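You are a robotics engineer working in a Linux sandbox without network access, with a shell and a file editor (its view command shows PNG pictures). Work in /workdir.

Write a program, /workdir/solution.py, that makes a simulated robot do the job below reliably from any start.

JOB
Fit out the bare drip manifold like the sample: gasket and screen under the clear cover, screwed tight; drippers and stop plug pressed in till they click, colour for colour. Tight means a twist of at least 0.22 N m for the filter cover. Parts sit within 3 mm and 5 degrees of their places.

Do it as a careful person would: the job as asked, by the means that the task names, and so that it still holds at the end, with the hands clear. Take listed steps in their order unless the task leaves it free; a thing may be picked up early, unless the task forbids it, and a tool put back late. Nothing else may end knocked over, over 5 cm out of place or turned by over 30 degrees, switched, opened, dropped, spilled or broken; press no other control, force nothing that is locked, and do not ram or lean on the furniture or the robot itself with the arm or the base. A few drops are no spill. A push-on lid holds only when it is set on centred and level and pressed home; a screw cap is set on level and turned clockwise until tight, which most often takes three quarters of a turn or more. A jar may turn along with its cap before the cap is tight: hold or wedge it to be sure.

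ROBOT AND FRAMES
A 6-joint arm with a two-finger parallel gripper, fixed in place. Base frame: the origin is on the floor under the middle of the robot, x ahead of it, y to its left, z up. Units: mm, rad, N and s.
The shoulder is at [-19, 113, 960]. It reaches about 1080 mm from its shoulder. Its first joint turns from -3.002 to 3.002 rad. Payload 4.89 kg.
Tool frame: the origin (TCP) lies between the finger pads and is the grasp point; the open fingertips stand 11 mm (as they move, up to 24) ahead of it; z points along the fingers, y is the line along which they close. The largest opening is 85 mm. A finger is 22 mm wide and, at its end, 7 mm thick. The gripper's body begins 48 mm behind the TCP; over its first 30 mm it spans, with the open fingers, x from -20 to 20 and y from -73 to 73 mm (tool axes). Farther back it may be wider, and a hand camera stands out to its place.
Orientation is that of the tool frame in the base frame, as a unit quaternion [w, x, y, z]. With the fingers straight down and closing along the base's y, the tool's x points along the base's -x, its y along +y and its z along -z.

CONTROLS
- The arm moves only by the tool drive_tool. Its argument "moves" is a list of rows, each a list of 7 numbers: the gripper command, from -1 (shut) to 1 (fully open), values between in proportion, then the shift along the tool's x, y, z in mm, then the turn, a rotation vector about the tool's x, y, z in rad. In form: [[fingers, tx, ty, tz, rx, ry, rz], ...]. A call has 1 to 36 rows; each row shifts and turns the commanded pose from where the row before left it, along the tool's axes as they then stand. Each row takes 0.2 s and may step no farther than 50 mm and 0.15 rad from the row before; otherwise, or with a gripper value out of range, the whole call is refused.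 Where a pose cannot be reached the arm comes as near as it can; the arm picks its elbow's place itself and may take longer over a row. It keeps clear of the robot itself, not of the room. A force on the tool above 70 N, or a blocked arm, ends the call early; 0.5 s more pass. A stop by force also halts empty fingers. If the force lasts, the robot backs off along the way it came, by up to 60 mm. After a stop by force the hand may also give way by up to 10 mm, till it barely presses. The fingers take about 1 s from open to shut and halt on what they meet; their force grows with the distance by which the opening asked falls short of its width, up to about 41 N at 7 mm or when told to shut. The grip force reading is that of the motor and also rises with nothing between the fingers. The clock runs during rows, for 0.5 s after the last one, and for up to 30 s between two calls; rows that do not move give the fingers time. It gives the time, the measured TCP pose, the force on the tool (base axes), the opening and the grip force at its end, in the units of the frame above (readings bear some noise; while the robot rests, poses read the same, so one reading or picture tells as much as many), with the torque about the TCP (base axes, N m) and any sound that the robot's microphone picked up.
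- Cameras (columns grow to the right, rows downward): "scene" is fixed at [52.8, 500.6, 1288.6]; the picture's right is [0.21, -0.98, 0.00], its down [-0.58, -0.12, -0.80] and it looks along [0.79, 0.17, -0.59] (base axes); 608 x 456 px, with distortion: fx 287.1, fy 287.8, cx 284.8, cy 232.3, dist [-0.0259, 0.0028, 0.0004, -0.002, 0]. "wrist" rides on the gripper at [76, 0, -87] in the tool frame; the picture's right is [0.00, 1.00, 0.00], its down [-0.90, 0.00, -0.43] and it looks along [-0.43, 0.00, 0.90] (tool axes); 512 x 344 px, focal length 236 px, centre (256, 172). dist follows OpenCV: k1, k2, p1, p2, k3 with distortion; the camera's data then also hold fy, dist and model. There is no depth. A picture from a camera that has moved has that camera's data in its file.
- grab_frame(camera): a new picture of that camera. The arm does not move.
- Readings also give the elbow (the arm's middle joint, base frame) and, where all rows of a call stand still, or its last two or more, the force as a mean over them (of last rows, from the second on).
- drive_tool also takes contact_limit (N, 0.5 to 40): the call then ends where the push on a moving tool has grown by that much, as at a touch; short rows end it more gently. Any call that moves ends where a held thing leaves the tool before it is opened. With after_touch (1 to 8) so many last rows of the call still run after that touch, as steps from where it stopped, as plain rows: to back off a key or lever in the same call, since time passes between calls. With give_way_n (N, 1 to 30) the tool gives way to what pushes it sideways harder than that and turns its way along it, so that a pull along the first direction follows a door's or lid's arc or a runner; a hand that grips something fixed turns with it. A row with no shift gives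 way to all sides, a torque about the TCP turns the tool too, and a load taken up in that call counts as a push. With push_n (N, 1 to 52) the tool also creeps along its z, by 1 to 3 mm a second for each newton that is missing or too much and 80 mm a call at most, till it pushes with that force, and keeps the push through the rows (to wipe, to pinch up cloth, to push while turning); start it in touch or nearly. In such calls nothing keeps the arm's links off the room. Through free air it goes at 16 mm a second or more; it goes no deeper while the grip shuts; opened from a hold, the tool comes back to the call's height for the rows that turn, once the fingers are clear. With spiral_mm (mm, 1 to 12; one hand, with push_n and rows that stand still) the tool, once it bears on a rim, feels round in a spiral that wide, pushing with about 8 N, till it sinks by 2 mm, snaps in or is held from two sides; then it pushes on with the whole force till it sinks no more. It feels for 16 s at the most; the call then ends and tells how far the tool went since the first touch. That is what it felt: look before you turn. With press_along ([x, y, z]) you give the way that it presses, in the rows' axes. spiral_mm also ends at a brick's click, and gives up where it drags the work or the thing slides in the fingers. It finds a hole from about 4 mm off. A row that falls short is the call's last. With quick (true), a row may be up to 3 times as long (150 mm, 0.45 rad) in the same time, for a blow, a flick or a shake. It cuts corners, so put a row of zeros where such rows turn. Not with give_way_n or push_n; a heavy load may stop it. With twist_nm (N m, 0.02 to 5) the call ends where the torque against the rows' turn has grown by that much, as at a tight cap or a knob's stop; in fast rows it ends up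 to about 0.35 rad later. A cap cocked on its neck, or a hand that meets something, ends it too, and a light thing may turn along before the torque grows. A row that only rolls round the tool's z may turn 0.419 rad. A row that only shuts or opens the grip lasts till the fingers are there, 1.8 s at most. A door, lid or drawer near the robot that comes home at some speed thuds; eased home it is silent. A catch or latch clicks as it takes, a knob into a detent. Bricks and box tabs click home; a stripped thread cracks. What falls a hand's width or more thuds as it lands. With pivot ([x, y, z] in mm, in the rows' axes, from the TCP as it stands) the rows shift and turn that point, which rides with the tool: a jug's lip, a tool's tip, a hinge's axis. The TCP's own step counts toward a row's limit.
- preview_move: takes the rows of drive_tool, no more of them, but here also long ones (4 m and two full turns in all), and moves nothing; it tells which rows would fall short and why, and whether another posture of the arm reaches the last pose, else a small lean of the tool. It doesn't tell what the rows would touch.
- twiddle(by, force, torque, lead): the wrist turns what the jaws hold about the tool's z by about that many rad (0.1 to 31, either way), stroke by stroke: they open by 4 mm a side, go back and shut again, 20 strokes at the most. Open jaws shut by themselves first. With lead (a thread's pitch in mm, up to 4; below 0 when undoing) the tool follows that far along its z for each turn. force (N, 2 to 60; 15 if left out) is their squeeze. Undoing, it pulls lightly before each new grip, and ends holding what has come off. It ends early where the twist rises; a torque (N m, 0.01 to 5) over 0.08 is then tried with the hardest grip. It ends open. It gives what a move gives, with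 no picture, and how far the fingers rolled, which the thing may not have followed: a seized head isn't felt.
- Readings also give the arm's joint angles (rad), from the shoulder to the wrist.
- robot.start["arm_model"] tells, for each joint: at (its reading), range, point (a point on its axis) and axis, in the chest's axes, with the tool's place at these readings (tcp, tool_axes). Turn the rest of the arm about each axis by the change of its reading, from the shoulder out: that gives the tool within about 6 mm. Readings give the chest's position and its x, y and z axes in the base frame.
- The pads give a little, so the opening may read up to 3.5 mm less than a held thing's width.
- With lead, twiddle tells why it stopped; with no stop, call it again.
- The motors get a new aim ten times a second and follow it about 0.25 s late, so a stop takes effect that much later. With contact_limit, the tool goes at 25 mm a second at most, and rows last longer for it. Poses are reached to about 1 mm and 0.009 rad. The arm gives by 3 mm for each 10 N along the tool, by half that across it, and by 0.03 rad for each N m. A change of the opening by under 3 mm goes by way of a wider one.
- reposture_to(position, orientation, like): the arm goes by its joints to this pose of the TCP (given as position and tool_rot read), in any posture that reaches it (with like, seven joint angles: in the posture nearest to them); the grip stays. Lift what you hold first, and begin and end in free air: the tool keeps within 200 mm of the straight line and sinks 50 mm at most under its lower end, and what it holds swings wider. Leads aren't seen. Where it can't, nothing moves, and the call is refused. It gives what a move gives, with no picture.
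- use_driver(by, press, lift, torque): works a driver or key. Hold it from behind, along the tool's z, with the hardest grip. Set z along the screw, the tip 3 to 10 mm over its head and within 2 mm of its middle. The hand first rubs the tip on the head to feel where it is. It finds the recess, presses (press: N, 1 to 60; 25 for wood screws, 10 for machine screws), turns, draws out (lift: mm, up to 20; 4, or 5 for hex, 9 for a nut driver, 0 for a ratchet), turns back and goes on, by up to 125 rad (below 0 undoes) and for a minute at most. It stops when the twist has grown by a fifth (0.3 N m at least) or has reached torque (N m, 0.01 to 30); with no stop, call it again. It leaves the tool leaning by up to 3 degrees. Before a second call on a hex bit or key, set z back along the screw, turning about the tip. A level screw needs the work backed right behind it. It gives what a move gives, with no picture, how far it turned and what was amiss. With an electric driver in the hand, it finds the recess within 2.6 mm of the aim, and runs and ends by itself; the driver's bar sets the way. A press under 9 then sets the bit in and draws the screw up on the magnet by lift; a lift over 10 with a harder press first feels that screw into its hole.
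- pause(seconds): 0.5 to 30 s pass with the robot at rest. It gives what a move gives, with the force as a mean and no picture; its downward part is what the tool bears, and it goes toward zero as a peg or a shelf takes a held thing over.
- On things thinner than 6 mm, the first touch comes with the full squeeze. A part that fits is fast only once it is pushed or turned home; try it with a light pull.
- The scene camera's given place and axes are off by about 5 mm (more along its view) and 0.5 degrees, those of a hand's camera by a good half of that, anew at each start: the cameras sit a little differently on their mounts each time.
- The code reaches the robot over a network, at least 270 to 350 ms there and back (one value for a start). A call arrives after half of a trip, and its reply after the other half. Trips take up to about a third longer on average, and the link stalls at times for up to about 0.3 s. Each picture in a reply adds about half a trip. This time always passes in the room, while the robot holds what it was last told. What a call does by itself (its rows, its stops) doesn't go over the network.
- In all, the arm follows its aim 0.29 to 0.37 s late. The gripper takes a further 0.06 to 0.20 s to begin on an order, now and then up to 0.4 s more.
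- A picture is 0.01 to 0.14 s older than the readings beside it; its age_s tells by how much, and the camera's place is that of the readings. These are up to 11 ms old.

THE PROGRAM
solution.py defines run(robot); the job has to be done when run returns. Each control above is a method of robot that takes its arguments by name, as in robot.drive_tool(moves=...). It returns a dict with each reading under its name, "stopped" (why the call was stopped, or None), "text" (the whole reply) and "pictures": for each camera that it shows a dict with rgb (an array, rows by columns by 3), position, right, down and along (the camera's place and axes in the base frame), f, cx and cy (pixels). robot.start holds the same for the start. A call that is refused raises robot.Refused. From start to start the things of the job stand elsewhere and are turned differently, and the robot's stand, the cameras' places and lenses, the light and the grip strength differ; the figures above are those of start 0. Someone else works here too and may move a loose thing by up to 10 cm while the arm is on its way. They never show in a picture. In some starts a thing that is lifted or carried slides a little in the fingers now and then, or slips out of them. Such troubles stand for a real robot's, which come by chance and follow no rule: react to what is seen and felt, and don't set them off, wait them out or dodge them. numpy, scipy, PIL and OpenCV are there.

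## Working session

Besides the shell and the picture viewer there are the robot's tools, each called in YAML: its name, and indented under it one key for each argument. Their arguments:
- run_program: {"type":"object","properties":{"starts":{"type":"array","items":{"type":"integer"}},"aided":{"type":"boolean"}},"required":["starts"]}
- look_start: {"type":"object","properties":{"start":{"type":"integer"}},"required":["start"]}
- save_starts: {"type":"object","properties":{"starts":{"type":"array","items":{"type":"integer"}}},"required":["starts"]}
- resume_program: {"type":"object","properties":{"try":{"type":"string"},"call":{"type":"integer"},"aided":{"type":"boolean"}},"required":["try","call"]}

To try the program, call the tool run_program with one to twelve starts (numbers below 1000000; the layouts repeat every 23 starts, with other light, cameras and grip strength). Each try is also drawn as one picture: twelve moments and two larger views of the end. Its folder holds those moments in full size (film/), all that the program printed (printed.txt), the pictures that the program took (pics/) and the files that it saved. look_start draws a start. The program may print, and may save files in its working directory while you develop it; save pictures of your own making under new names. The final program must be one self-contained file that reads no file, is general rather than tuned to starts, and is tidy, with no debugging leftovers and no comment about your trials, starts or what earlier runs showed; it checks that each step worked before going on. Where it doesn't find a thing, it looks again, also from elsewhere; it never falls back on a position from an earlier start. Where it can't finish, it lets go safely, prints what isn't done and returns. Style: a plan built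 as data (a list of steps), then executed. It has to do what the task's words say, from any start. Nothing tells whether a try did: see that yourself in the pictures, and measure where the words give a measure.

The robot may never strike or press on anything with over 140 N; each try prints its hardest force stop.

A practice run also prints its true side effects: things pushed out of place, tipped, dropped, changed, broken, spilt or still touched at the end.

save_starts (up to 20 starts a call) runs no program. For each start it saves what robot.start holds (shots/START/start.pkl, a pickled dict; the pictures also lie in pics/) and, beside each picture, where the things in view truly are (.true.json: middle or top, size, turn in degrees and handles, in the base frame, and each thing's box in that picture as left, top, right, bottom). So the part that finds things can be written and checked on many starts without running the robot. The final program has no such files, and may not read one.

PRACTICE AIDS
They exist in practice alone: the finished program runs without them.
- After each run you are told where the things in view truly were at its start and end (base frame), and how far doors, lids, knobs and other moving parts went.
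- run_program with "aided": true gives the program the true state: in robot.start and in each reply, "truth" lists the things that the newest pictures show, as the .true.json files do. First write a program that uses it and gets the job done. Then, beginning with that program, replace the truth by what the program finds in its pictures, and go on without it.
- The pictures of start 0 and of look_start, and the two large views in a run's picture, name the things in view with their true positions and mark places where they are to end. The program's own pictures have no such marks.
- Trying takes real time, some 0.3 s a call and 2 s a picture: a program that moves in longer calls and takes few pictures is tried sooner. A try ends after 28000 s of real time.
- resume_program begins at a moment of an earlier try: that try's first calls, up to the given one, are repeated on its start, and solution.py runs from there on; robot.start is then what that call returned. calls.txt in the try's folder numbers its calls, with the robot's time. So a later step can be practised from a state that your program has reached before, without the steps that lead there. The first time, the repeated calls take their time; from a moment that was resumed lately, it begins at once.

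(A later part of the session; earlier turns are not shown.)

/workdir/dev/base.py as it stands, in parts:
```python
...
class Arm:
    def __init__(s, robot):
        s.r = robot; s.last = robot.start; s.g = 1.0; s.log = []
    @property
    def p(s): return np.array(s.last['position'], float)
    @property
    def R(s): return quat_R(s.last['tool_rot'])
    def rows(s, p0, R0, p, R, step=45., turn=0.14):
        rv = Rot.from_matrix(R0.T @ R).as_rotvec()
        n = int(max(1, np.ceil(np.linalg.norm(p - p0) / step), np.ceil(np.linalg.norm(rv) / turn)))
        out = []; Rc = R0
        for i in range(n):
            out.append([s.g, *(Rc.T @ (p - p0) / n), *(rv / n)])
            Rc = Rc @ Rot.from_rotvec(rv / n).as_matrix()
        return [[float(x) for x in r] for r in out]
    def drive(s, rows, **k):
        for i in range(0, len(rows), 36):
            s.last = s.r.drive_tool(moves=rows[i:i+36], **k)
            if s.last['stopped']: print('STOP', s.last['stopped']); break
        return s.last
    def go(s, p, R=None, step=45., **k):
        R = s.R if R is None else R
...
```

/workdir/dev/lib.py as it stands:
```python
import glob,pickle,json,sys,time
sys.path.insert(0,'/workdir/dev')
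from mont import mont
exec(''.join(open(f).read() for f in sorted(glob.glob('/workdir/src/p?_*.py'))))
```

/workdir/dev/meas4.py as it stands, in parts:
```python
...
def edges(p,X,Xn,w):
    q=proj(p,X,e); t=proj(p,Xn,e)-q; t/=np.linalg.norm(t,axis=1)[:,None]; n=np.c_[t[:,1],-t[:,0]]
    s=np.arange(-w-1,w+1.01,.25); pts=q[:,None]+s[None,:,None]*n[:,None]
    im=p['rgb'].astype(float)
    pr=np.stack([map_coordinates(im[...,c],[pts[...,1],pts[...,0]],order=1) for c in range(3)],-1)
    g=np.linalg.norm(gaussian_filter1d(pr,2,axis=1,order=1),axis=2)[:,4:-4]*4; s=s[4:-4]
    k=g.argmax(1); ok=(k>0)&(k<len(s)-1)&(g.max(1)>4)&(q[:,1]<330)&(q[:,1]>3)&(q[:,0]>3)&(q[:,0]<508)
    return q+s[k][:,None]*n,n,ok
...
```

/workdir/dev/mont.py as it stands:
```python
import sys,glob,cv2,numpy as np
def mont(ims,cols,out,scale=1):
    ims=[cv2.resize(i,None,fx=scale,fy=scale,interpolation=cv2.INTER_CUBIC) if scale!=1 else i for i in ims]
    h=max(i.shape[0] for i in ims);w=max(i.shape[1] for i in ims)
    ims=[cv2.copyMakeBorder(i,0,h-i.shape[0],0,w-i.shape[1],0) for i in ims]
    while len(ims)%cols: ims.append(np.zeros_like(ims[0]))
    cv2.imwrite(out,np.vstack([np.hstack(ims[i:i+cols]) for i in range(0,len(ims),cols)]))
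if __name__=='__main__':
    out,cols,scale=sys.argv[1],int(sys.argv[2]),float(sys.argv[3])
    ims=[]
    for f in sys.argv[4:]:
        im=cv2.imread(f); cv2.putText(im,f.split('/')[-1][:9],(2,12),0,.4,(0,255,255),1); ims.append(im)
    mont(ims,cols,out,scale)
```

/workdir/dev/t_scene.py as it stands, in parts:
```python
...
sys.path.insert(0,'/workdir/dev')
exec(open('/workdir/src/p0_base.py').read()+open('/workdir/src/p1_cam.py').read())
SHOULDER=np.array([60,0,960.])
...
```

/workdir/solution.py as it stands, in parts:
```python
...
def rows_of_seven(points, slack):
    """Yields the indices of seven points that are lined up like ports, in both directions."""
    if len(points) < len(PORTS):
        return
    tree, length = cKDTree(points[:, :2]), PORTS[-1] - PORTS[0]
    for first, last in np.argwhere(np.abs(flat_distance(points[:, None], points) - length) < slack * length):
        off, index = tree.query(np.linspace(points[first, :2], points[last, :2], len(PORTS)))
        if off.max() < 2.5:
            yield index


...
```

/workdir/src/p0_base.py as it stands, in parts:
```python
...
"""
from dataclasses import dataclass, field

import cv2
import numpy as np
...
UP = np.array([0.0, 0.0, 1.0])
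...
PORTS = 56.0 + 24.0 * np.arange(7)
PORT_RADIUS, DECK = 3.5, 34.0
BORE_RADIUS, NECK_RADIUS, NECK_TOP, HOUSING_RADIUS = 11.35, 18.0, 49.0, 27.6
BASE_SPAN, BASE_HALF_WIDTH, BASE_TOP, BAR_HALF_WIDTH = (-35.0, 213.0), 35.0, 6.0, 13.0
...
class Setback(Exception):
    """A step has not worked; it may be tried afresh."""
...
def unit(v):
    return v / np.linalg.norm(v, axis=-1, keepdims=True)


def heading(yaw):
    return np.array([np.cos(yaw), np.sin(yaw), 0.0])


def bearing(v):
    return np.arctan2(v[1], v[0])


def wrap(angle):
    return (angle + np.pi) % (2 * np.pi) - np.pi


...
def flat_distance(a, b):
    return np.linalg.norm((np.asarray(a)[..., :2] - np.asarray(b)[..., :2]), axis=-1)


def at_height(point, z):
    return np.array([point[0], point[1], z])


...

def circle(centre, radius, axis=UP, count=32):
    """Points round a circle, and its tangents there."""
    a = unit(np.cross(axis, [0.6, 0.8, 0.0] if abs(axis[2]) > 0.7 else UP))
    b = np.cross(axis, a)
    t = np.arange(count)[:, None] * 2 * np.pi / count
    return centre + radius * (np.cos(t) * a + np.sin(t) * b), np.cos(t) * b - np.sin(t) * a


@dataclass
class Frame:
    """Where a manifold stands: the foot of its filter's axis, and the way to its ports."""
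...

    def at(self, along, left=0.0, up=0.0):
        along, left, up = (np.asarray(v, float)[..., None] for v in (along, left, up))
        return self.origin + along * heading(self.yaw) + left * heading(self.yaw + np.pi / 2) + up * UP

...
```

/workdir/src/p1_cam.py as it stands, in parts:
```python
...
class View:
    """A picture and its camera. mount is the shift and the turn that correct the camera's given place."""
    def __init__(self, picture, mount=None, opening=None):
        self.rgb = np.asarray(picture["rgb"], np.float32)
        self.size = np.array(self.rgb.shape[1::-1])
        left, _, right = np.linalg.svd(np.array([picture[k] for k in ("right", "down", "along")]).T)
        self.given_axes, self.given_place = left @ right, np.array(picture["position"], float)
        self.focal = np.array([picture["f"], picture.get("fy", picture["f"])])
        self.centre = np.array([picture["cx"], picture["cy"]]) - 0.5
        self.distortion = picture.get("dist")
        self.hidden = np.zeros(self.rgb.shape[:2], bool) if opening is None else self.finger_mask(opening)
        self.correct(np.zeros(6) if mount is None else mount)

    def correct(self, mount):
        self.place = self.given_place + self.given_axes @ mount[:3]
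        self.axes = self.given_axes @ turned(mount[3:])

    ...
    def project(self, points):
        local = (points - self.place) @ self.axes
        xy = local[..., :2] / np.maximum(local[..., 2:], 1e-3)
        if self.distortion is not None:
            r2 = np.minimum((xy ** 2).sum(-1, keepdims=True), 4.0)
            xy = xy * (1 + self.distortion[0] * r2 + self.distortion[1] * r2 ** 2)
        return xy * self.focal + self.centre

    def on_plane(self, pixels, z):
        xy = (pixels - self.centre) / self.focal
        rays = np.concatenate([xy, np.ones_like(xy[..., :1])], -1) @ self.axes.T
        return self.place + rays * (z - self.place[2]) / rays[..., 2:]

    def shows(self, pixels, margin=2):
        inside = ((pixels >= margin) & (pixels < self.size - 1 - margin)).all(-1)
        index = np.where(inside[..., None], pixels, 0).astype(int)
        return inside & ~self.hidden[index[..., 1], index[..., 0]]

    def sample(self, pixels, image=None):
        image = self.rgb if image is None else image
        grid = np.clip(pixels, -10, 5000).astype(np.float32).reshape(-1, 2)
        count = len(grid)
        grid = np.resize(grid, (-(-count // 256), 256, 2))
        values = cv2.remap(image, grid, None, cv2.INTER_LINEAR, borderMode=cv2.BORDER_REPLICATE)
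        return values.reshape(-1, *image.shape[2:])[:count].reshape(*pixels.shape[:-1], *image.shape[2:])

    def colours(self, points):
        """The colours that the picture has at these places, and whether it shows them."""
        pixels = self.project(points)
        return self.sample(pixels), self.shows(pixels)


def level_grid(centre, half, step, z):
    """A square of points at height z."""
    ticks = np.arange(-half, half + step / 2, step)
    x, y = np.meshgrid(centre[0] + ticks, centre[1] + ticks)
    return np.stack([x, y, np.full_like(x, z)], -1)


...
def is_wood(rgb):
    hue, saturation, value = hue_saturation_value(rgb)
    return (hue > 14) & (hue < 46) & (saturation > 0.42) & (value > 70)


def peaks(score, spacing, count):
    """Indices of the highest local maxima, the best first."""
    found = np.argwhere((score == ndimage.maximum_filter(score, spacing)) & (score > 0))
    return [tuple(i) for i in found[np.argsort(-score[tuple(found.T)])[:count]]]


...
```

View /workdir/v/a.png

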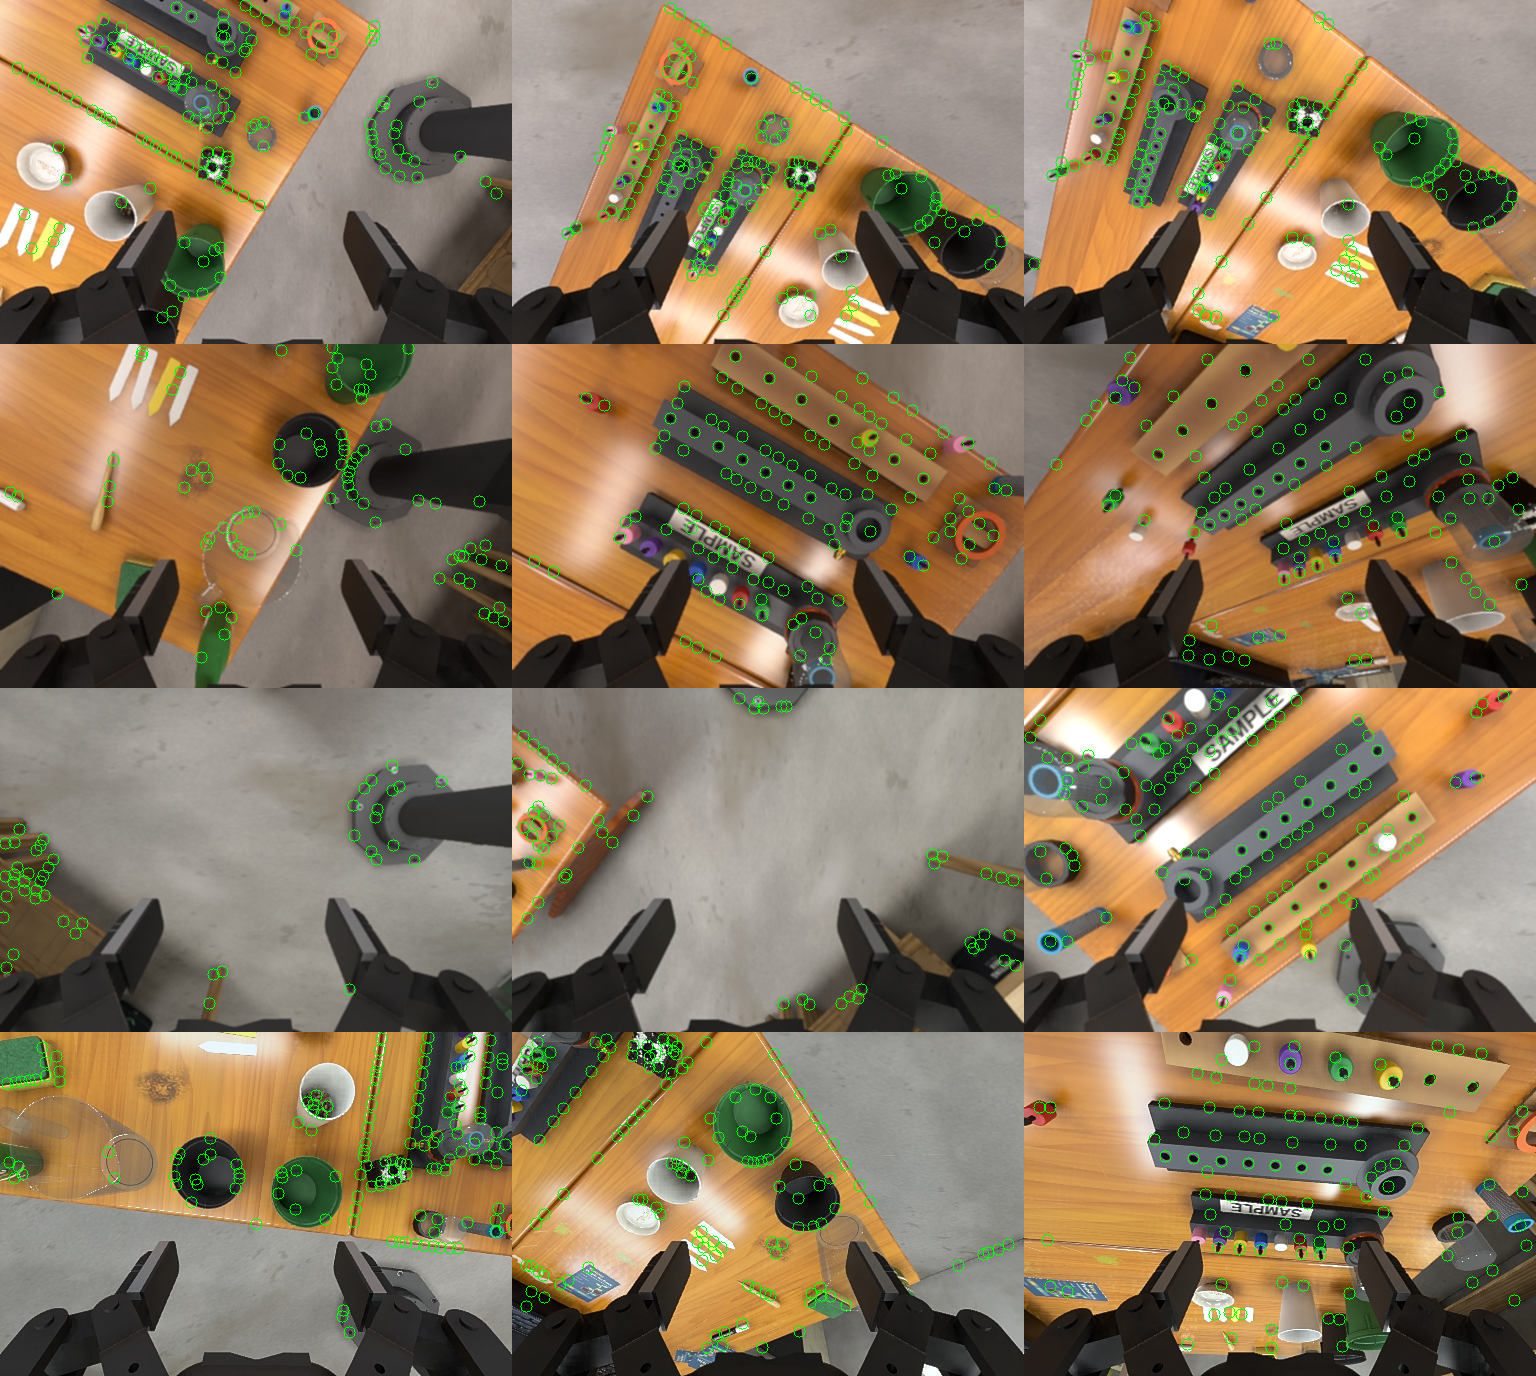

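```bash
cd /workdir; cat > src/p2_fit.py <<'E'

# ---------------------------------------------------------------- outlines and their fit to pictures

def segment(a, b, spacing=8.0):
    """Points along a line, and its tangents there."""
    count = int(np.linalg.norm(b - a) / spacing) + 1
    t = (np.arange(count)[:, None] + 0.5) / count
    return a + t * (b - a), np.tile(unit(b - a), (count, 1))


def joined(curves):
    return tuple(np.vstack(arrays) for arrays in zip(*curves))


def edges_near(view, points, tangents, reach):
    """The picture's edges within reach pixels of an outline: their pixels, normals and whether there is one."""
    pixels = view.project(points)
    along = view.project(points + 0.1 * tangents) - pixels
    along /= np.linalg.norm(along, axis=1, keepdims=True) + 1e-9
    normals = along[:, ::-1] * [1, -1]
    steps = np.arange(-reach - 1.5, reach + 1.6, 0.25)
    profile = np.mean([view.sample(pixels[:, None] + steps[:, None] * normals[:, None] + k * along[:, None])
                       for k in (-0.7, 0, 0.7)], axis=0)
    slope = np.linalg.norm(ndimage.gaussian_filter1d(profile, 2, axis=1, order=1), axis=2) * 4
    clear = slope > 2.0 + 0.025 * profile.mean(2)
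    crest = clear & (slope >= np.roll(slope, 1, 1)) & (slope > np.roll(slope, -1, 1)) & (np.abs(steps) <= reach)
    best = (crest * np.sqrt(slope) * np.exp(-(steps / reach) ** 2)).argmax(1)
    before, top, after = (slope[np.arange(len(best)), best + k] for k in (-1, 0, 1))
    offset = steps[best] + 0.125 * (after - before) / np.maximum(2 * top - before - after, 1e-6)
    return pixels + offset[:, None] * normals, normals, crest.any(1) & view.shows(pixels)


def fit_outline(views, outline, start, stiffness, reaches=(3.5, 2.0, 1.5)):
    """Varies x till outline(x, view) lies on the pictures' edges; also gives the share of it that does.

    stiffness holds each number of x to its start, in pixels for each of its units.
    """
    x = start = np.array(start, float)
    stiffness = np.asarray(stiffness, float)
    for reach in reaches:
        chosen = []
        for view in views:
            points, tangents, visible = outline(x, view)
            visible = visible & view.shows(view.project(points))
            pixels, normals, found = edges_near(view, points, tangents, reach)
            chosen.append((view, pixels[found & visible], normals[found & visible], found & visible, visible.sum()))

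        def misses(y):
            return np.concatenate([((view.project(outline(y, view)[0][used]) - pixels) * normals).sum(1)
                                   for view, pixels, normals, used, _ in chosen])

        x = least_squares(lambda y: np.r_[misses(y), (y - start) * stiffness], x, loss="cauchy",
                          f_scale=0.25 * reach, x_scale="jac", max_nfev=12).x
    return x, (np.abs(misses(x)) < 0.8).sum() / max(sum(c[-1] for c in chosen), 20)


def best_shift(views, outline, span, step):
    """The level shift, up to span each way, that lays outline(view) on the most edges."""
    shifts = level_grid((0, 0), span, step, 0.0).reshape(-1, 3)
    score = np.zeros(len(shifts))
    for view in views:
        points, tangents, visible = outline(view)
        along = view.project(points + 0.1 * tangents) - view.project(points)
        across = -np.exp(2j * np.arctan2(along[:, 1], along[:, 0]))[visible]
        pixels = view.project(points[visible] + shifts[:, None])
        grain = view.sample(pixels, view.grain())
        score += ((grain[..., 0] * across.real + grain[..., 1] * across.imag) * view.shows(pixels)).sum(1)
    return shifts[score.argmax()]


def ring_score(views, grid, radii):
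    """For each point of a level grid, how well edges run round it at these radii in all views; 1 at best."""
    step = grid[0, 1, 0] - grid[0, 0, 0]
    total, count = 0.0, 0.0
    for view in views:
        rgb, shown = view.colours(grid)
        shown = ndimage.binary_erosion(shown, iterations=2)
        total, count = total + edge_grain(rgb) * shown[..., None], count + shown
    total /= np.maximum(count, min(len(views), 2))[..., None]
    ring = level_grid((0, 0), step * np.ceil(max(radii) / step + 2), step, 0.0)
    weight = sum(np.exp(-((np.hypot(ring[..., 0], ring[..., 1]) - radius) / step) ** 2) for radius in radii)
    angle = 2 * np.arctan2(ring[..., 1], ring[..., 0])
    return sum(cv2.filter2D(total[..., k], -1, weight * wave(angle) / weight.sum())
               for k, wave in enumerate((np.cos, np.sin)))


# ---------------------------------------------------------------- the manifolds in pictures

def manifold_outline(frame, view, empty=range(len(PORTS)), open_filter=True):
    eye = frame.local(view.place)
    (near, far), wide, bar = BASE_SPAN, BASE_HALF_WIDTH, BAR_HALF_WIDTH
    curves = [circle(frame.at(PORTS[k], 0, DECK), PORT_RADIUS, count=14) for k in empty]
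    curves += [segment(frame.at(35, v, DECK), frame.at(far, v, DECK)) for v in (-bar, bar)]
    curves += [segment(frame.at(far, -bar, DECK), frame.at(far, bar, DECK), 3)]
    curves += [segment(frame.at(near, v, z), frame.at(far, v, z))
               for v in (-wide, wide) for z in [BASE_TOP * ((eye[1] - v) * v < 0)]]
    curves += [segment(frame.at(u, -wide, z), frame.at(u, wide, z), 6)
               for u in (near, far) for z in [BASE_TOP * ((eye[0] - u) * u < 0)]]
    rims = [(BORE_RADIUS, NECK_TOP), (NECK_RADIUS, NECK_TOP), (HOUSING_RADIUS, DECK)] if open_filter else []
    points, tangents = joined(curves + [circle(frame.at(0, 0, z), radius) for radius, z in rims])
    local = frame.local(points)
    visible = np.ones(len(points), bool)
    top = NECK_TOP if open_filter else 98.0
    for z in np.r_[12.0, 22.0, np.arange(DECK - 1, top, 7)]:
        u, v, _ = (local + (eye - local) * (z - local[:, 2:]) / (eye[2] - local[:, 2:])).T
        radius = HOUSING_RADIUS if z < DECK else NECK_RADIUS if open_filter else 24.5
        solid = (np.hypot(u, v) < radius) | (z < DECK) & (np.abs(v) < bar + 1) & (u > 0) & (u < far + 1)
        visible &= ~solid | (local[:, 2] > z)
    return points, tangents, visible


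def fit_manifold(views, frame, span=0.0, **state):
    """The manifold's place near the given one, and the share of its outline that the pictures bear out."""
    def placed(x):
        return Frame(at_height(x[:2], frame.origin[2]) - 90 * heading(x[2]), x[2])

    start = np.r_[frame.at(90)[:2], frame.yaw]
    if span:
        start[:2] += best_shift(views, lambda view: manifold_outline(frame, view, **state), span, 1.0)[:2]
    x, share = fit_outline(views, lambda x, view: manifold_outline(placed(x), view, **state), start, [0.05, 0.05, 3])
    return placed(x), share


def dark_bars(view, table):
    """The middles of long dark things that lie on wood."""
    grid = level_grid(view.on_plane(view.centre, table), 700, 5, table + 15)
    rgb, shown = view.colours(grid)
    wood = is_wood(rgb) & shown
    if wood.mean() < 0.005:
        return []
    dark = shown & ~is_wood(rgb) & (rgb.max(-1) < 0.65 * np.median(rgb[wood].max(-1)))
    patch = level_grid((0, 0), 170, 5, 0.0)
    score = 0.0
    for yaw in np.radians(np.arange(0, 180, 12)):
        u, v, _ = np.abs(np.moveaxis(Frame(np.zeros(3), yaw).local(patch), -1, 0))
        inside, around = (u < 120) & (v < 30), (u < 155) & (v < 62) & ((u > 132) | (v > 42))
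        share = lambda mask, area: (cv2.filter2D(np.float32(mask), -1, area / area.sum()) /
                                    np.maximum(cv2.filter2D(np.float32(shown), -1, area / area.sum()), 0.7))
        score = np.maximum(score, share(dark, inside) ** 2 * np.minimum(share(wood, around), 0.6))
    return [grid[i] for i in peaks(score - 0.12, 41, 2)]


def holes(view, around, z):
    """The middles of port-sized dark spots at height z."""
    grid = level_grid(around, 230, 0.8, z)
    rgb, shown = view.colours(grid)
    light = cv2.GaussianBlur(np.log(rgb.mean(-1) + 12), (0, 0), 1.6)
    rim = np.round(circle(np.zeros(3), 7.5, count=12)[0][:, :2]).astype(int)
    depth = np.min([np.roll(light, step, (0, 1)) for step in rim], axis=0) - light
    return np.reshape([grid[i] for i in peaks((depth - 0.15) * shown, 11, 60)], (-1, 3))


def rows_of_seven(points, slack):
    """Yields the indices of seven points that are lined up like ports, in both directions."""
    if len(points) < len(PORTS):
        return
    tree, length = cKDTree(points[:, :2]), PORTS[-1] - PORTS[0]
    for first, last in np.argwhere(np.abs(flat_distance(points[:, None], points) - length) < slack * length):
        off, index = tree.query(np.linspace(points[first, :2], points[last, :2], len(PORTS)))
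        if off.max() < 2.5:
            yield index


def frame_of_row(points, table):
    yaw = bearing(points[-1] - points[0])
    return Frame(at_height(points.mean(0) - PORTS.mean() * heading(yaw), table), yaw)


def find_bare_manifold(view, around, table):
    """The manifold with seven empty ports; their spacing in the picture tells its height."""
    points, fits = holes(view, around, table + DECK), []
    for index in rows_of_seven(points, 0.12):
        row = points[index]
        row = view.place + (row - view.place) * (PORTS[-1] - PORTS[0]) / flat_distance(row[0], row[-1])
        fits.append(fit_manifold([view], frame_of_row(row, row[0, 2] - DECK)))
    frame, share = max(fits, key=lambda fit: fit[1], default=(None, 0.0))
    return frame if share > 0.5 else None


def calibrate(views, frame):
    """The camera's true mount and the manifold's true place, from several views of it."""
    found = [(view, find_bare_manifold(view, frame.at(100), frame.origin[2])) for view in views]
    found = [(view, own) for view, own in found if own and flat_distance(own.origin, frame.origin) < 22]
    if len(found) < 4:
        raise Setback("too few views show the bare manifold")
    marks = ([0, 0, 0, PORTS[0], PORTS[-1], 200, 200], [-30, 0, 30, 0, 0, -30, 30], [6, 49, 6, 34, 34, 6, 6])
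    seen = [(view, view.project(own.at(*marks))) for view, own in found]
    stiffness = [0.05] * 3 + [25] * 3 + [0.001] * 4

    def misses(x):
        for view, _ in seen:
            view.correct(x[:6])
        return np.concatenate([(view.project(Frame(x[6:9], x[9]).at(*marks)) - pixels).ravel() for view, pixels in seen])

    def outline(x, view):
        view.correct(x[:6])
        return manifold_outline(Frame(x[6:9], x[9]), view)

    start = np.r_[np.zeros(6), frame.origin, frame.yaw]
    x = least_squares(lambda x: np.r_[misses(x), (x - start) * stiffness], start, loss="soft_l1", x_scale="jac").x
    x, share = fit_outline([view for view, _ in seen], outline, x, stiffness, (2.5, 1.5, 1.5))
    if share < 0.5:
        raise Setback("the views of the manifold do not agree")
    return x[:6], Frame(x[6:9], x[9])

E
python3 - <<'E'
s=open('/workdir/src/p1_cam.py').read()
s=s.replace('''        self.correct(np.zeros(6) if mount is None else mount)
''','''        self.correct(np.zeros(6) if mount is None else mount)
        self.grain = cache(lambda: edge_grain(self.rgb))
''')
s=s.replace('''def level_grid(''','''def edge_grain(rgb):
    """The direction of the edge at each pixel as the cosine and sine of twice its normal's angle; 0 where plain."""
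    smooth = cv2.GaussianBlur(np.sqrt(rgb + 8), (0, 0), 0.7)
    gx, gy = (cv2.Sobel(smooth, -1, *order, scale=1 / 8) for order in ((1, 0), (0, 1)))
    energy = (gx * gx + gy * gy).sum(-1) + 0.3 ** 2
    return np.stack([(gx * gx - gy * gy).sum(-1) / energy, 2 * (gx * gy).sum(-1) / energy], -1)


def level_grid(''')
s=s.replace('''        count = len(grid)
        grid = np.resize(grid, (-(-count // 256), 256, 2))
''','''        count = len(grid)
        grid = np.resize(grid, (count // 256 + 1, 256, 2))
''')
open('/workdir/src/p1_cam.py','w').write(s)
s=open('/workdir/src/p0_base.py').read()
s=s.replace("from dataclasses import dataclass, field\n","from dataclasses import dataclass, field\nfrom functools import cache\n")
open('/workdir/src/p0_base.py','w').write(s)
E
cat >> dev/lib.py <<'E'
def load(run):
    D=pickle.load(open(run+'/log.pkl','rb')); T={}
    for p,w,t in D['log']:
        for o in t or []: T[(o['name'],tuple(o['centre']))]=o
    D['T']=list(T.values()); return D
RUNS=sorted(glob.glob('/workdir/runs/01[45]_*'))
def true_frame(D,name='bare'):
    m=[t for t in D['T'] if t['name'].startswith(name)][0]; y=np.radians(m['yaw'])
    return Frame(at_height(np.array(m['centre'])-89*heading(y)-3*heading(y+np.pi/2),740),y)
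def draw(view,sets,c=None,half=0,scale=1):
    im=np.clip(view.rgb,0,255).astype(np.uint8)[...,::-1]; im=cv2.resize(im,None,fx=scale,fy=scale,interpolation=cv2.INTER_CUBIC)
    for pts in sets:
        for q in view.project(pts): 
            if abs(q).max()<2000: cv2.circle(im,tuple(int(round((a+.5)*scale-.5)) for a in q),1 if scale>2 else 0,(0,255,0),-1)
    if c is not None:
        q=(view.project(np.array(c,float))*scale).astype(int); h=int(half*scale)
        im=cv2.copyMakeBorder(im,h,h,h,h,0); q=np.clip(q,0,view.size*scale-1).astype(int); im=im[q[1]:q[1]+2*h,q[0]:q[0]+2*h]
    return im
E
cat > dev/t3.py <<'E'
from lib import *
import warnings
out={}
for r in RUNS:
    D=load(r); F=true_frame(D); V=[View(p,None,w) for p,w,t in D['log']]; t0=time.time()
    bars=[F.local(b)[:2].round().tolist() for b in dark_bars(V[0],740)]
    cal=V[-12:-6]
    f=[find_bare_manifold(v,F.at(100),740) for v in cal]
    try:
        m,b=calibrate(cal,[x for x in f if x][0])
    except (Setback,IndexError) as e: print(r[-2:],e,[x is not None for x in f]); continue
    for v in V: v.correct(m)
    sh=[round(fit_manifold([v],b)[1],2) for v in cal]
    print(r[-2:],bars,sum(x is not None for x in f),(m[:3]-D['mount'][:3]).round(1),'z %.2f'%b.origin[2],F.local(b.origin)[:2].round(1),'dyaw %.1f'%np.degrees(wrap(b.yaw-F.yaw)),min(sh),max(sh),'%.1fs'%(time.time()-t0))
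    out[r]=(m,b.origin,b.yaw)
pickle.dump(out,open('cal.pkl','wb'))
ims=[]
for v in cal:
    p,t,vis=manifold_outline(b,v); ims.append(draw(v,[p[vis]],b.at(90,0,20),130,2))
mont(ims,3,'../v/a.png')
E
cd dev; python3 t3.py
```

```text
Traceback (most recent call last):
  File "/workdir/dev/t3.py", line 8, in <module>
    f=[find_bare_manifold(v,F.at(100),740) for v in cal]
       ~~~~~~~~~~~~~~~~~~^^^^^^^^^^^^^^^^^
  File "<string>", line 382, in find_bare_manifold
  File "<string>", line 327, in fit_manifold
  File "<string>", line 259, in fit_outline
  File "<string>", line 259, in <lambda>
  File "<string>", line 256, in misses
IndexError: boolean index did not match indexed array along axis 0; size of axis is 335 but size of corresponding boolean axis is 337
```

View /workdir/v/a.png

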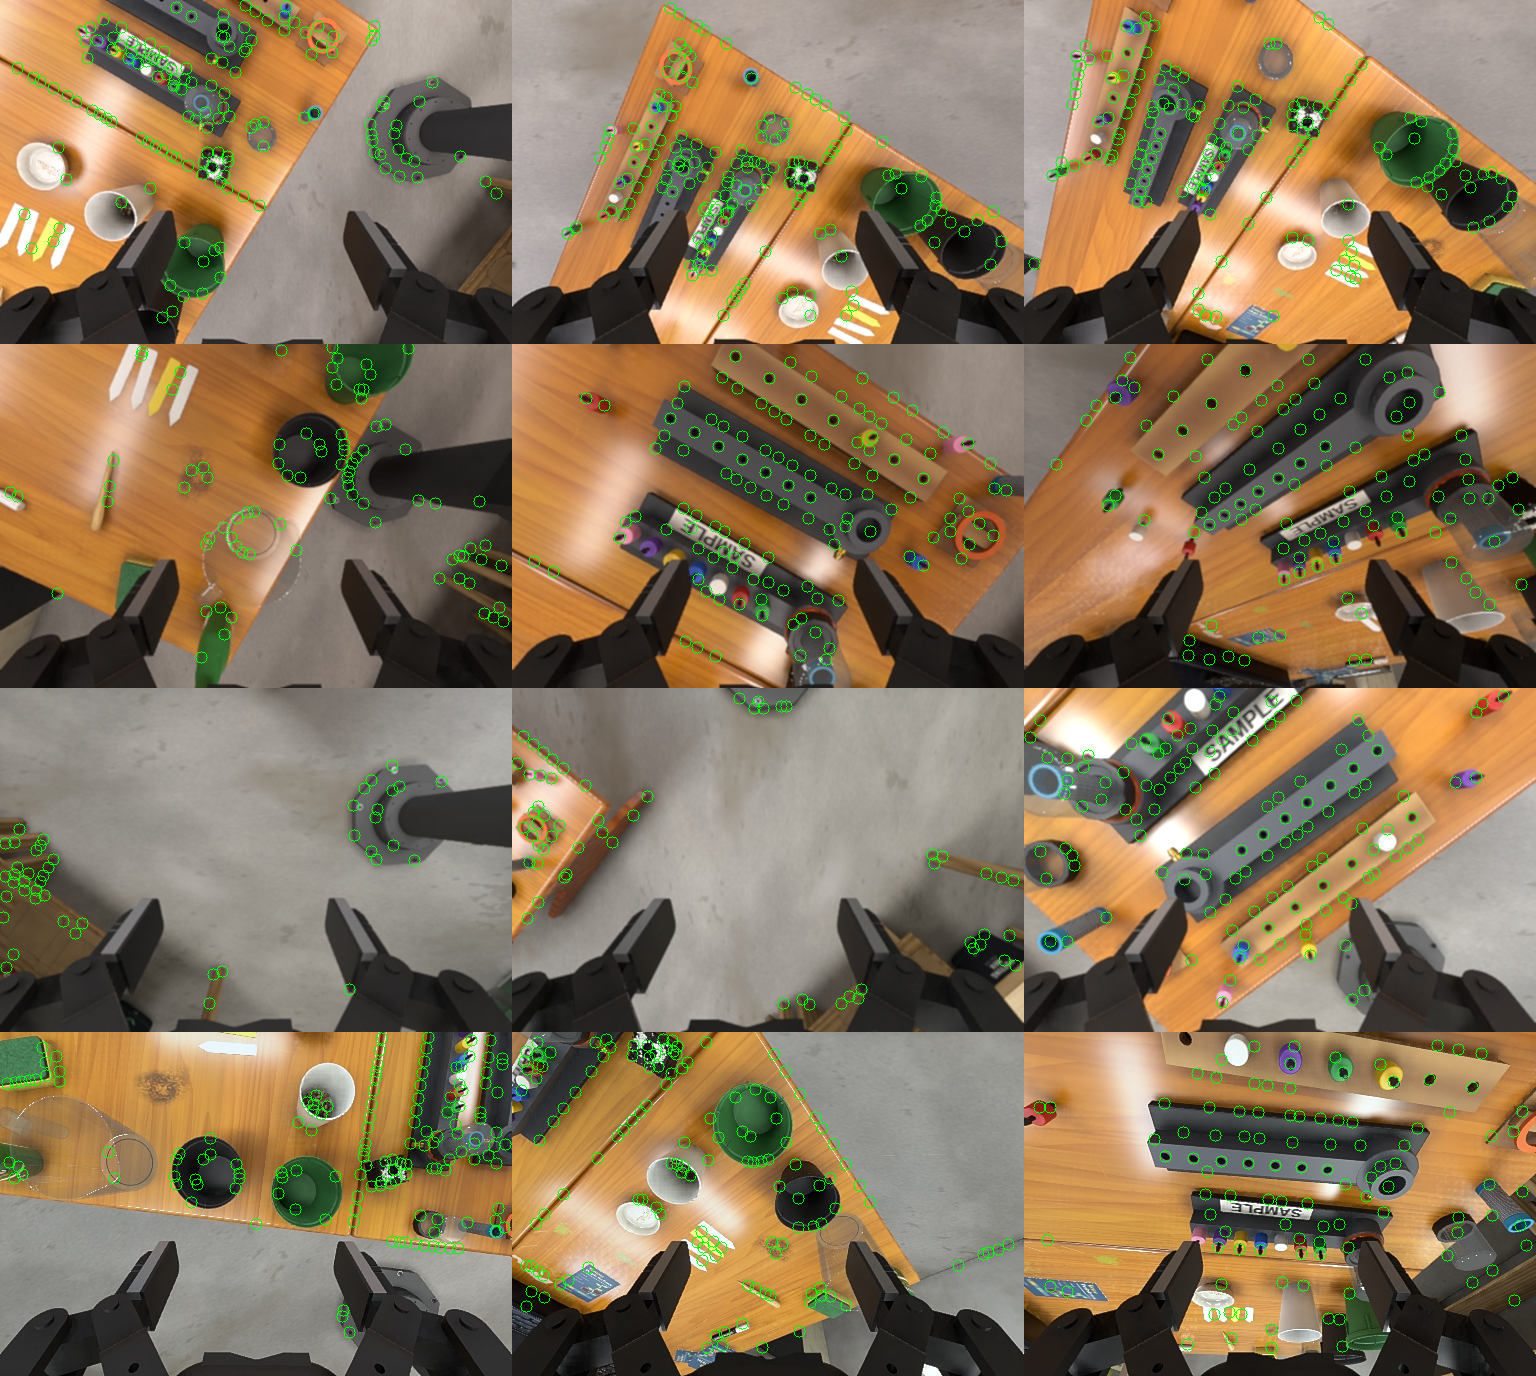

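```bash
cd /workdir; python3 - <<'E'
s=open('src/p2_fit.py').read()
a=s.index('def segment'); b=s.index('def joined')
s=s[:a]+'''def segment(a, b, count):
    """Points along a line, and its tangents there."""
    a, b = np.array(a, float), np.array(b, float)
    return a + (np.arange(count)[:, None] + 0.5) / count * (b - a), np.tile(unit(b - a), (count, 1))


'''+s[b:]
a=s.index('def fit_outline'); b=s.index('def ring_score')
s=s[:a]+'''def seen_outline(view, outline, origin, axes):
    """What the view can show of a thing's outline, in the thing's own frame."""
    points, tangents = outline((view.place - origin) @ axes)
    shown = view.shows(view.project(origin + points @ axes.T))
    return points[shown], tangents[shown]


def fit_outline(views, outline, pose, start, stiffness, reaches=(3.5, 2.0, 1.5)):
    """Varies x till the outline at pose(x) lies on the pictures' edges; also gives the share of it that does.

    stiffness holds each number of x to its start, in pixels for each of its units.
    """
    x = start = np.array(start, float)
    stiffness = np.asarray(stiffness, float)
    for reach in reaches:
        (origin, axes), matches, total = pose(x), [], 0
        for view in views:
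            points, tangents = seen_outline(view, outline, origin, axes)
            if len(points):
                pixels, normals, found = edges_near(view, origin + points @ axes.T, tangents @ axes.T, reach)
                matches.append((view, points[found], pixels[found], normals[found]))
                total += len(points)
        if not matches:
            return x, 0.0

        def misses(y):
            origin, axes = pose(y)
            return np.concatenate([((view.project(origin + points @ axes.T) - pixels) * normals).sum(1)
                                   for view, points, pixels, normals in matches])

        x = least_squares(lambda y: np.r_[misses(y), (y - start) * stiffness], x, loss="cauchy",
                          f_scale=0.25 * reach, x_scale="jac", max_nfev=12).x
    return x, (np.abs(misses(x)) < 0.8).sum() / max(total, 20)


def best_shift(views, outline, origin, axes, span):
    """The level shift, up to span each way, that lays the outline on the most edges."""
    shifts = level_grid((0, 0), span, 1.0, 0.0).reshape(-1, 3)
    score = -1e-3 * np.linalg.norm(shifts, axis=1)
    for view in views:
        points, tangents = seen_outline(view, outline, origin, axes)
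        points, tangents = origin + points @ axes.T, tangents @ axes.T
        along = view.project(points + 0.1 * tangents) - view.project(points)
        angle = 2 * np.arctan2(along[:, 1], along[:, 0]) + np.pi
        pixels = view.project(points + shifts[:, None])
        grain = view.sample(pixels, view.grain())
        score += ((grain[..., 0] * np.cos(angle) + grain[..., 1] * np.sin(angle)) * view.shows(pixels)).sum(1)
    return shifts[score.argmax()]


'''+s[b:]
a=s.index('def manifold_outline'); b=s.index('def dark_bars')
s=s[:a]+'''def manifold_outline(eye, empty=range(len(PORTS)), open_filter=True):
    """The edges of a manifold that show from eye, in the manifold's frame."""
    (near, far), wide, bar = BASE_SPAN, BASE_HALF_WIDTH, BAR_HALF_WIDTH
    curves = [circle([PORTS[k], 0, DECK], PORT_RADIUS, 14) for k in empty]
    curves += [segment([35, v, DECK], [far, v, DECK], 22) for v in (-bar, bar)]
    curves += [segment([far, -bar, DECK], [far, bar, DECK], 8)]
    curves += [segment([near, v, z], [far, v, z], 30) for v in (-wide, wide) for z in [BASE_TOP * ((eye[1] - v) * v < 0)]]
    curves += [segment([u, -wide, z], [u, wide, z], 12) for u in (near, far) for z in [BASE_TOP * ((eye[0] - u) * u < 0)]]
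    rims = [(BORE_RADIUS, NECK_TOP), (NECK_RADIUS, NECK_TOP), (HOUSING_RADIUS, DECK)] if open_filter else []
    points, tangents = joined(curves + [circle([0, 0, z], radius) for radius, z in rims])
    visible = np.ones(len(points), bool)
    for z in np.r_[12.0, 22.0, np.arange(DECK - 1, NECK_TOP if open_filter else 98, 7)]:
        u, v, _ = (points + (eye - points) * (z - points[:, 2:]) / (eye[2] - points[:, 2:])).T
        radius = HOUSING_RADIUS if z < DECK else NECK_RADIUS if open_filter else 24.5
        solid = (np.hypot(u, v) < radius) | (z < DECK) & (np.abs(v) < bar + 1) & (u > 0) & (u < far + 1)
        visible &= ~solid | (points[:, 2] > z)
    return points[visible], tangents[visible]


def fit_manifold(views, frame, span=0.0, outline=manifold_outline):
    """The manifold's place near the given one, and the share of its outline that the pictures bear out."""
    def placed(x):
        return Frame(at_height(x[:2], frame.origin[2]) - 90 * heading(x[2]), x[2])

    middle = frame.at(90) + (best_shift(views, outline, *frame.pose, span) if span else 0)
    x, share = fit_outline(views, outline, lambda x: placed(x).pose, [*middle[:2], frame.yaw], [0.05, 0.05, 3])
    return placed(x), share


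'''+s[b:]
a=s.index('    def misses(x):\n        for view, _ in seen'); b=s.index('    if share < 0.5:\n        raise Setback("the views')
s=s[:a]+'''    def placed(x):
        for view, _ in seen:
            view.correct(x[:6])
        return Frame(x[6:9], x[9])

    def misses(x):
        points = placed(x).at(*marks)
        return np.concatenate([(view.project(points) - pixels).ravel() for view, pixels in seen])

    start = np.r_[np.zeros(6), frame.origin, frame.yaw]
    x = least_squares(lambda x: np.r_[misses(x), (x - start) * stiffness], start, loss="soft_l1", x_scale="jac").x
    x, share = fit_outline([view for view, _ in seen], manifold_outline, lambda x: placed(x).pose, x, stiffness)
'''+s[b:]
s=s.replace("circle(np.zeros(3), 7.5, count=12)","circle(np.zeros(3), 7.5, 12)")
open('src/p2_fit.py','w').write(s)
s=open('src/p0_base.py').read()
a=s.index('def circle'); b=s.index('@dataclass')
s=s[:a]+'''def circle(centre, radius, count=32):
    """Points round a level circle, and its tangents there."""
    angles = np.arange(count) * 2 * np.pi / count
    outward = np.c_[np.cos(angles), np.sin(angles), np.zeros(count)]
    return centre + radius * outward, np.cross(UP, outward)


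'''+s[b:]
a=s.index('    def at(self')
s=s[:a]+'''    @property
    def pose(self):
        return self.origin, np.array([heading(self.yaw), heading(self.yaw + np.pi / 2), UP]).T

    def at(self, along, left=0.0, up=0.0):
        return self.origin + np.stack(np.broadcast_arrays(along, left, up), -1) @ self.pose[1].T

    def local(self, points):
        return (points - self.origin) @ self.pose[1]

'''
open('src/p0_base.py','w').write(s)
E
cd dev; sed -i 's/p,t,vis=manifold_outline(b,v); ims.append(draw(v,\[p\[vis\]\]/p,t=seen_outline(v,manifold_outline,*b.pose); ims.append(draw(v,[b.at(*p.T)]/' t3.py; python3 t3.py && echo done
```

```text
23 [[93.0, -4.0], [-164.0, 159.0]] 6 [ 0.2 -1.3  0.1] z 739.64 [-0.8 -1.9] dyaw -0.1 0.77 0.89 7.1s
24 [[69.0, 123.0], [-101.0, 394.0]] 6 [-0.2 -1.3  0.1] z 740.00 [-0.9  1.4] dyaw -0.1 0.84 0.93 3.5s
25 too few views show the bare manifold [True, True, True, True, True, True]
26 [[85.0, -3.0], [-292.0, -33.0]] 6 [-0.2 -1.6 -0. ] z 739.68 [-1.6 -1.9] dyaw 0.2 0.8 0.88 5.1s
27 [] 5 [-0.3 -0.4  0.5] z 740.12 [-1.4  0.4] dyaw -0.5 0.83 0.89 6.0s
28 too few views show the bare manifold [True, True, True, True, True, True]
29 [[83.0, -0.0], [88.0, -0.0]] 5 [-0.2 -0.8  0.2] z 739.53 [-1.8 -1.3] dyaw -0.6 0.76 0.9 5.3s
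30 too few views show the bare manifold [True, True, True, True, True, True]
31 too few views show the bare manifold [True, True, True, True, True, True]
32 [[89.0, -5.0], [-110.0, 406.0]] 6 [-0.3 -0.4 -0.3] z 739.72 [-1.9 -0.9] dyaw -0.0 0.83 0.91 3.6s
33 [[91.0, -3.0], [-192.0, -166.0]] 6 [-0.1 -0.2  0. ] z 739.37 [-1.6 -2.4] dyaw 0.8 0.74 0.87 3.3s
34 [[88.0, -2.0]] 6 [ 0.3 -1.5  0.1] z 739.32 [-0.1  1.1] dyaw 0.3 0.77 0.9 2.9s
35 [[120.0, 0.0], [125.0, 0.0]] 5 [-0.1 -1.7  0. ] z 739.80 [-1.5  0.6] dyaw 0.5 0.78 0.9 2.9s
36 [[-106.0, 400.0], [-111.0, 851.0]] 6 [ 1.3 -3.   0.3] z 739.63 [-0.9 -1.8] dyaw 0.2 0.79 0.89 2.5s
37 too few views show the bare manifold [True, True, True, True, True, True]
38 [[87.0, -2.0]] 6 [-0.1 -0.4 -0. ] z 739.71 [-2.3 -0.8] dyaw -0.0 0.78 0.91 2.8s
39 [[86.0, -1.0], [-160.0, -175.0]] 6 [-0.5 -1.6 -0.1] z 739.78 [-2.2  0.2] dyaw -0.0 0.78 0.92 3.0s
40 [[94.0, -1.0], [89.0, -0.0]] 6 [-0.5 -1.3  0.2] z 739.88 [0.6 0.6] dyaw -0.2 0.79 0.93 2.9s
41 [[93.0, 0.0], [27.0, -231.0]] 6 [-0.3 -1.1 -0.1] z 739.98 [-0.7  2. ] dyaw -0.2 0.78 0.91 2.9s
42 [[89.0, 2.0], [-243.0, -104.0]] 6 [-0.5 -1.1  0.1] z 740.06 [-2.5  0.4] dyaw -0.5 0.77 0.94 3.7s
43 too few views show the bare manifold [True, True, True, True, True, True]
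44 [[94.0, 2.0], [19.0, -228.0]] 6 [-0.6 -1.4 -0.2] z 740.15 [0.4 0.2] dyaw -0.5 0.82 0.89 4.3s
45 [[-94.0, 429.0], [-94.0, 434.0]] 6 [ 0.4 -1.1 -0.3] z 739.52 [-1.8  2.3] dyaw -0.4 0.76 0.88 3.2s
done
```

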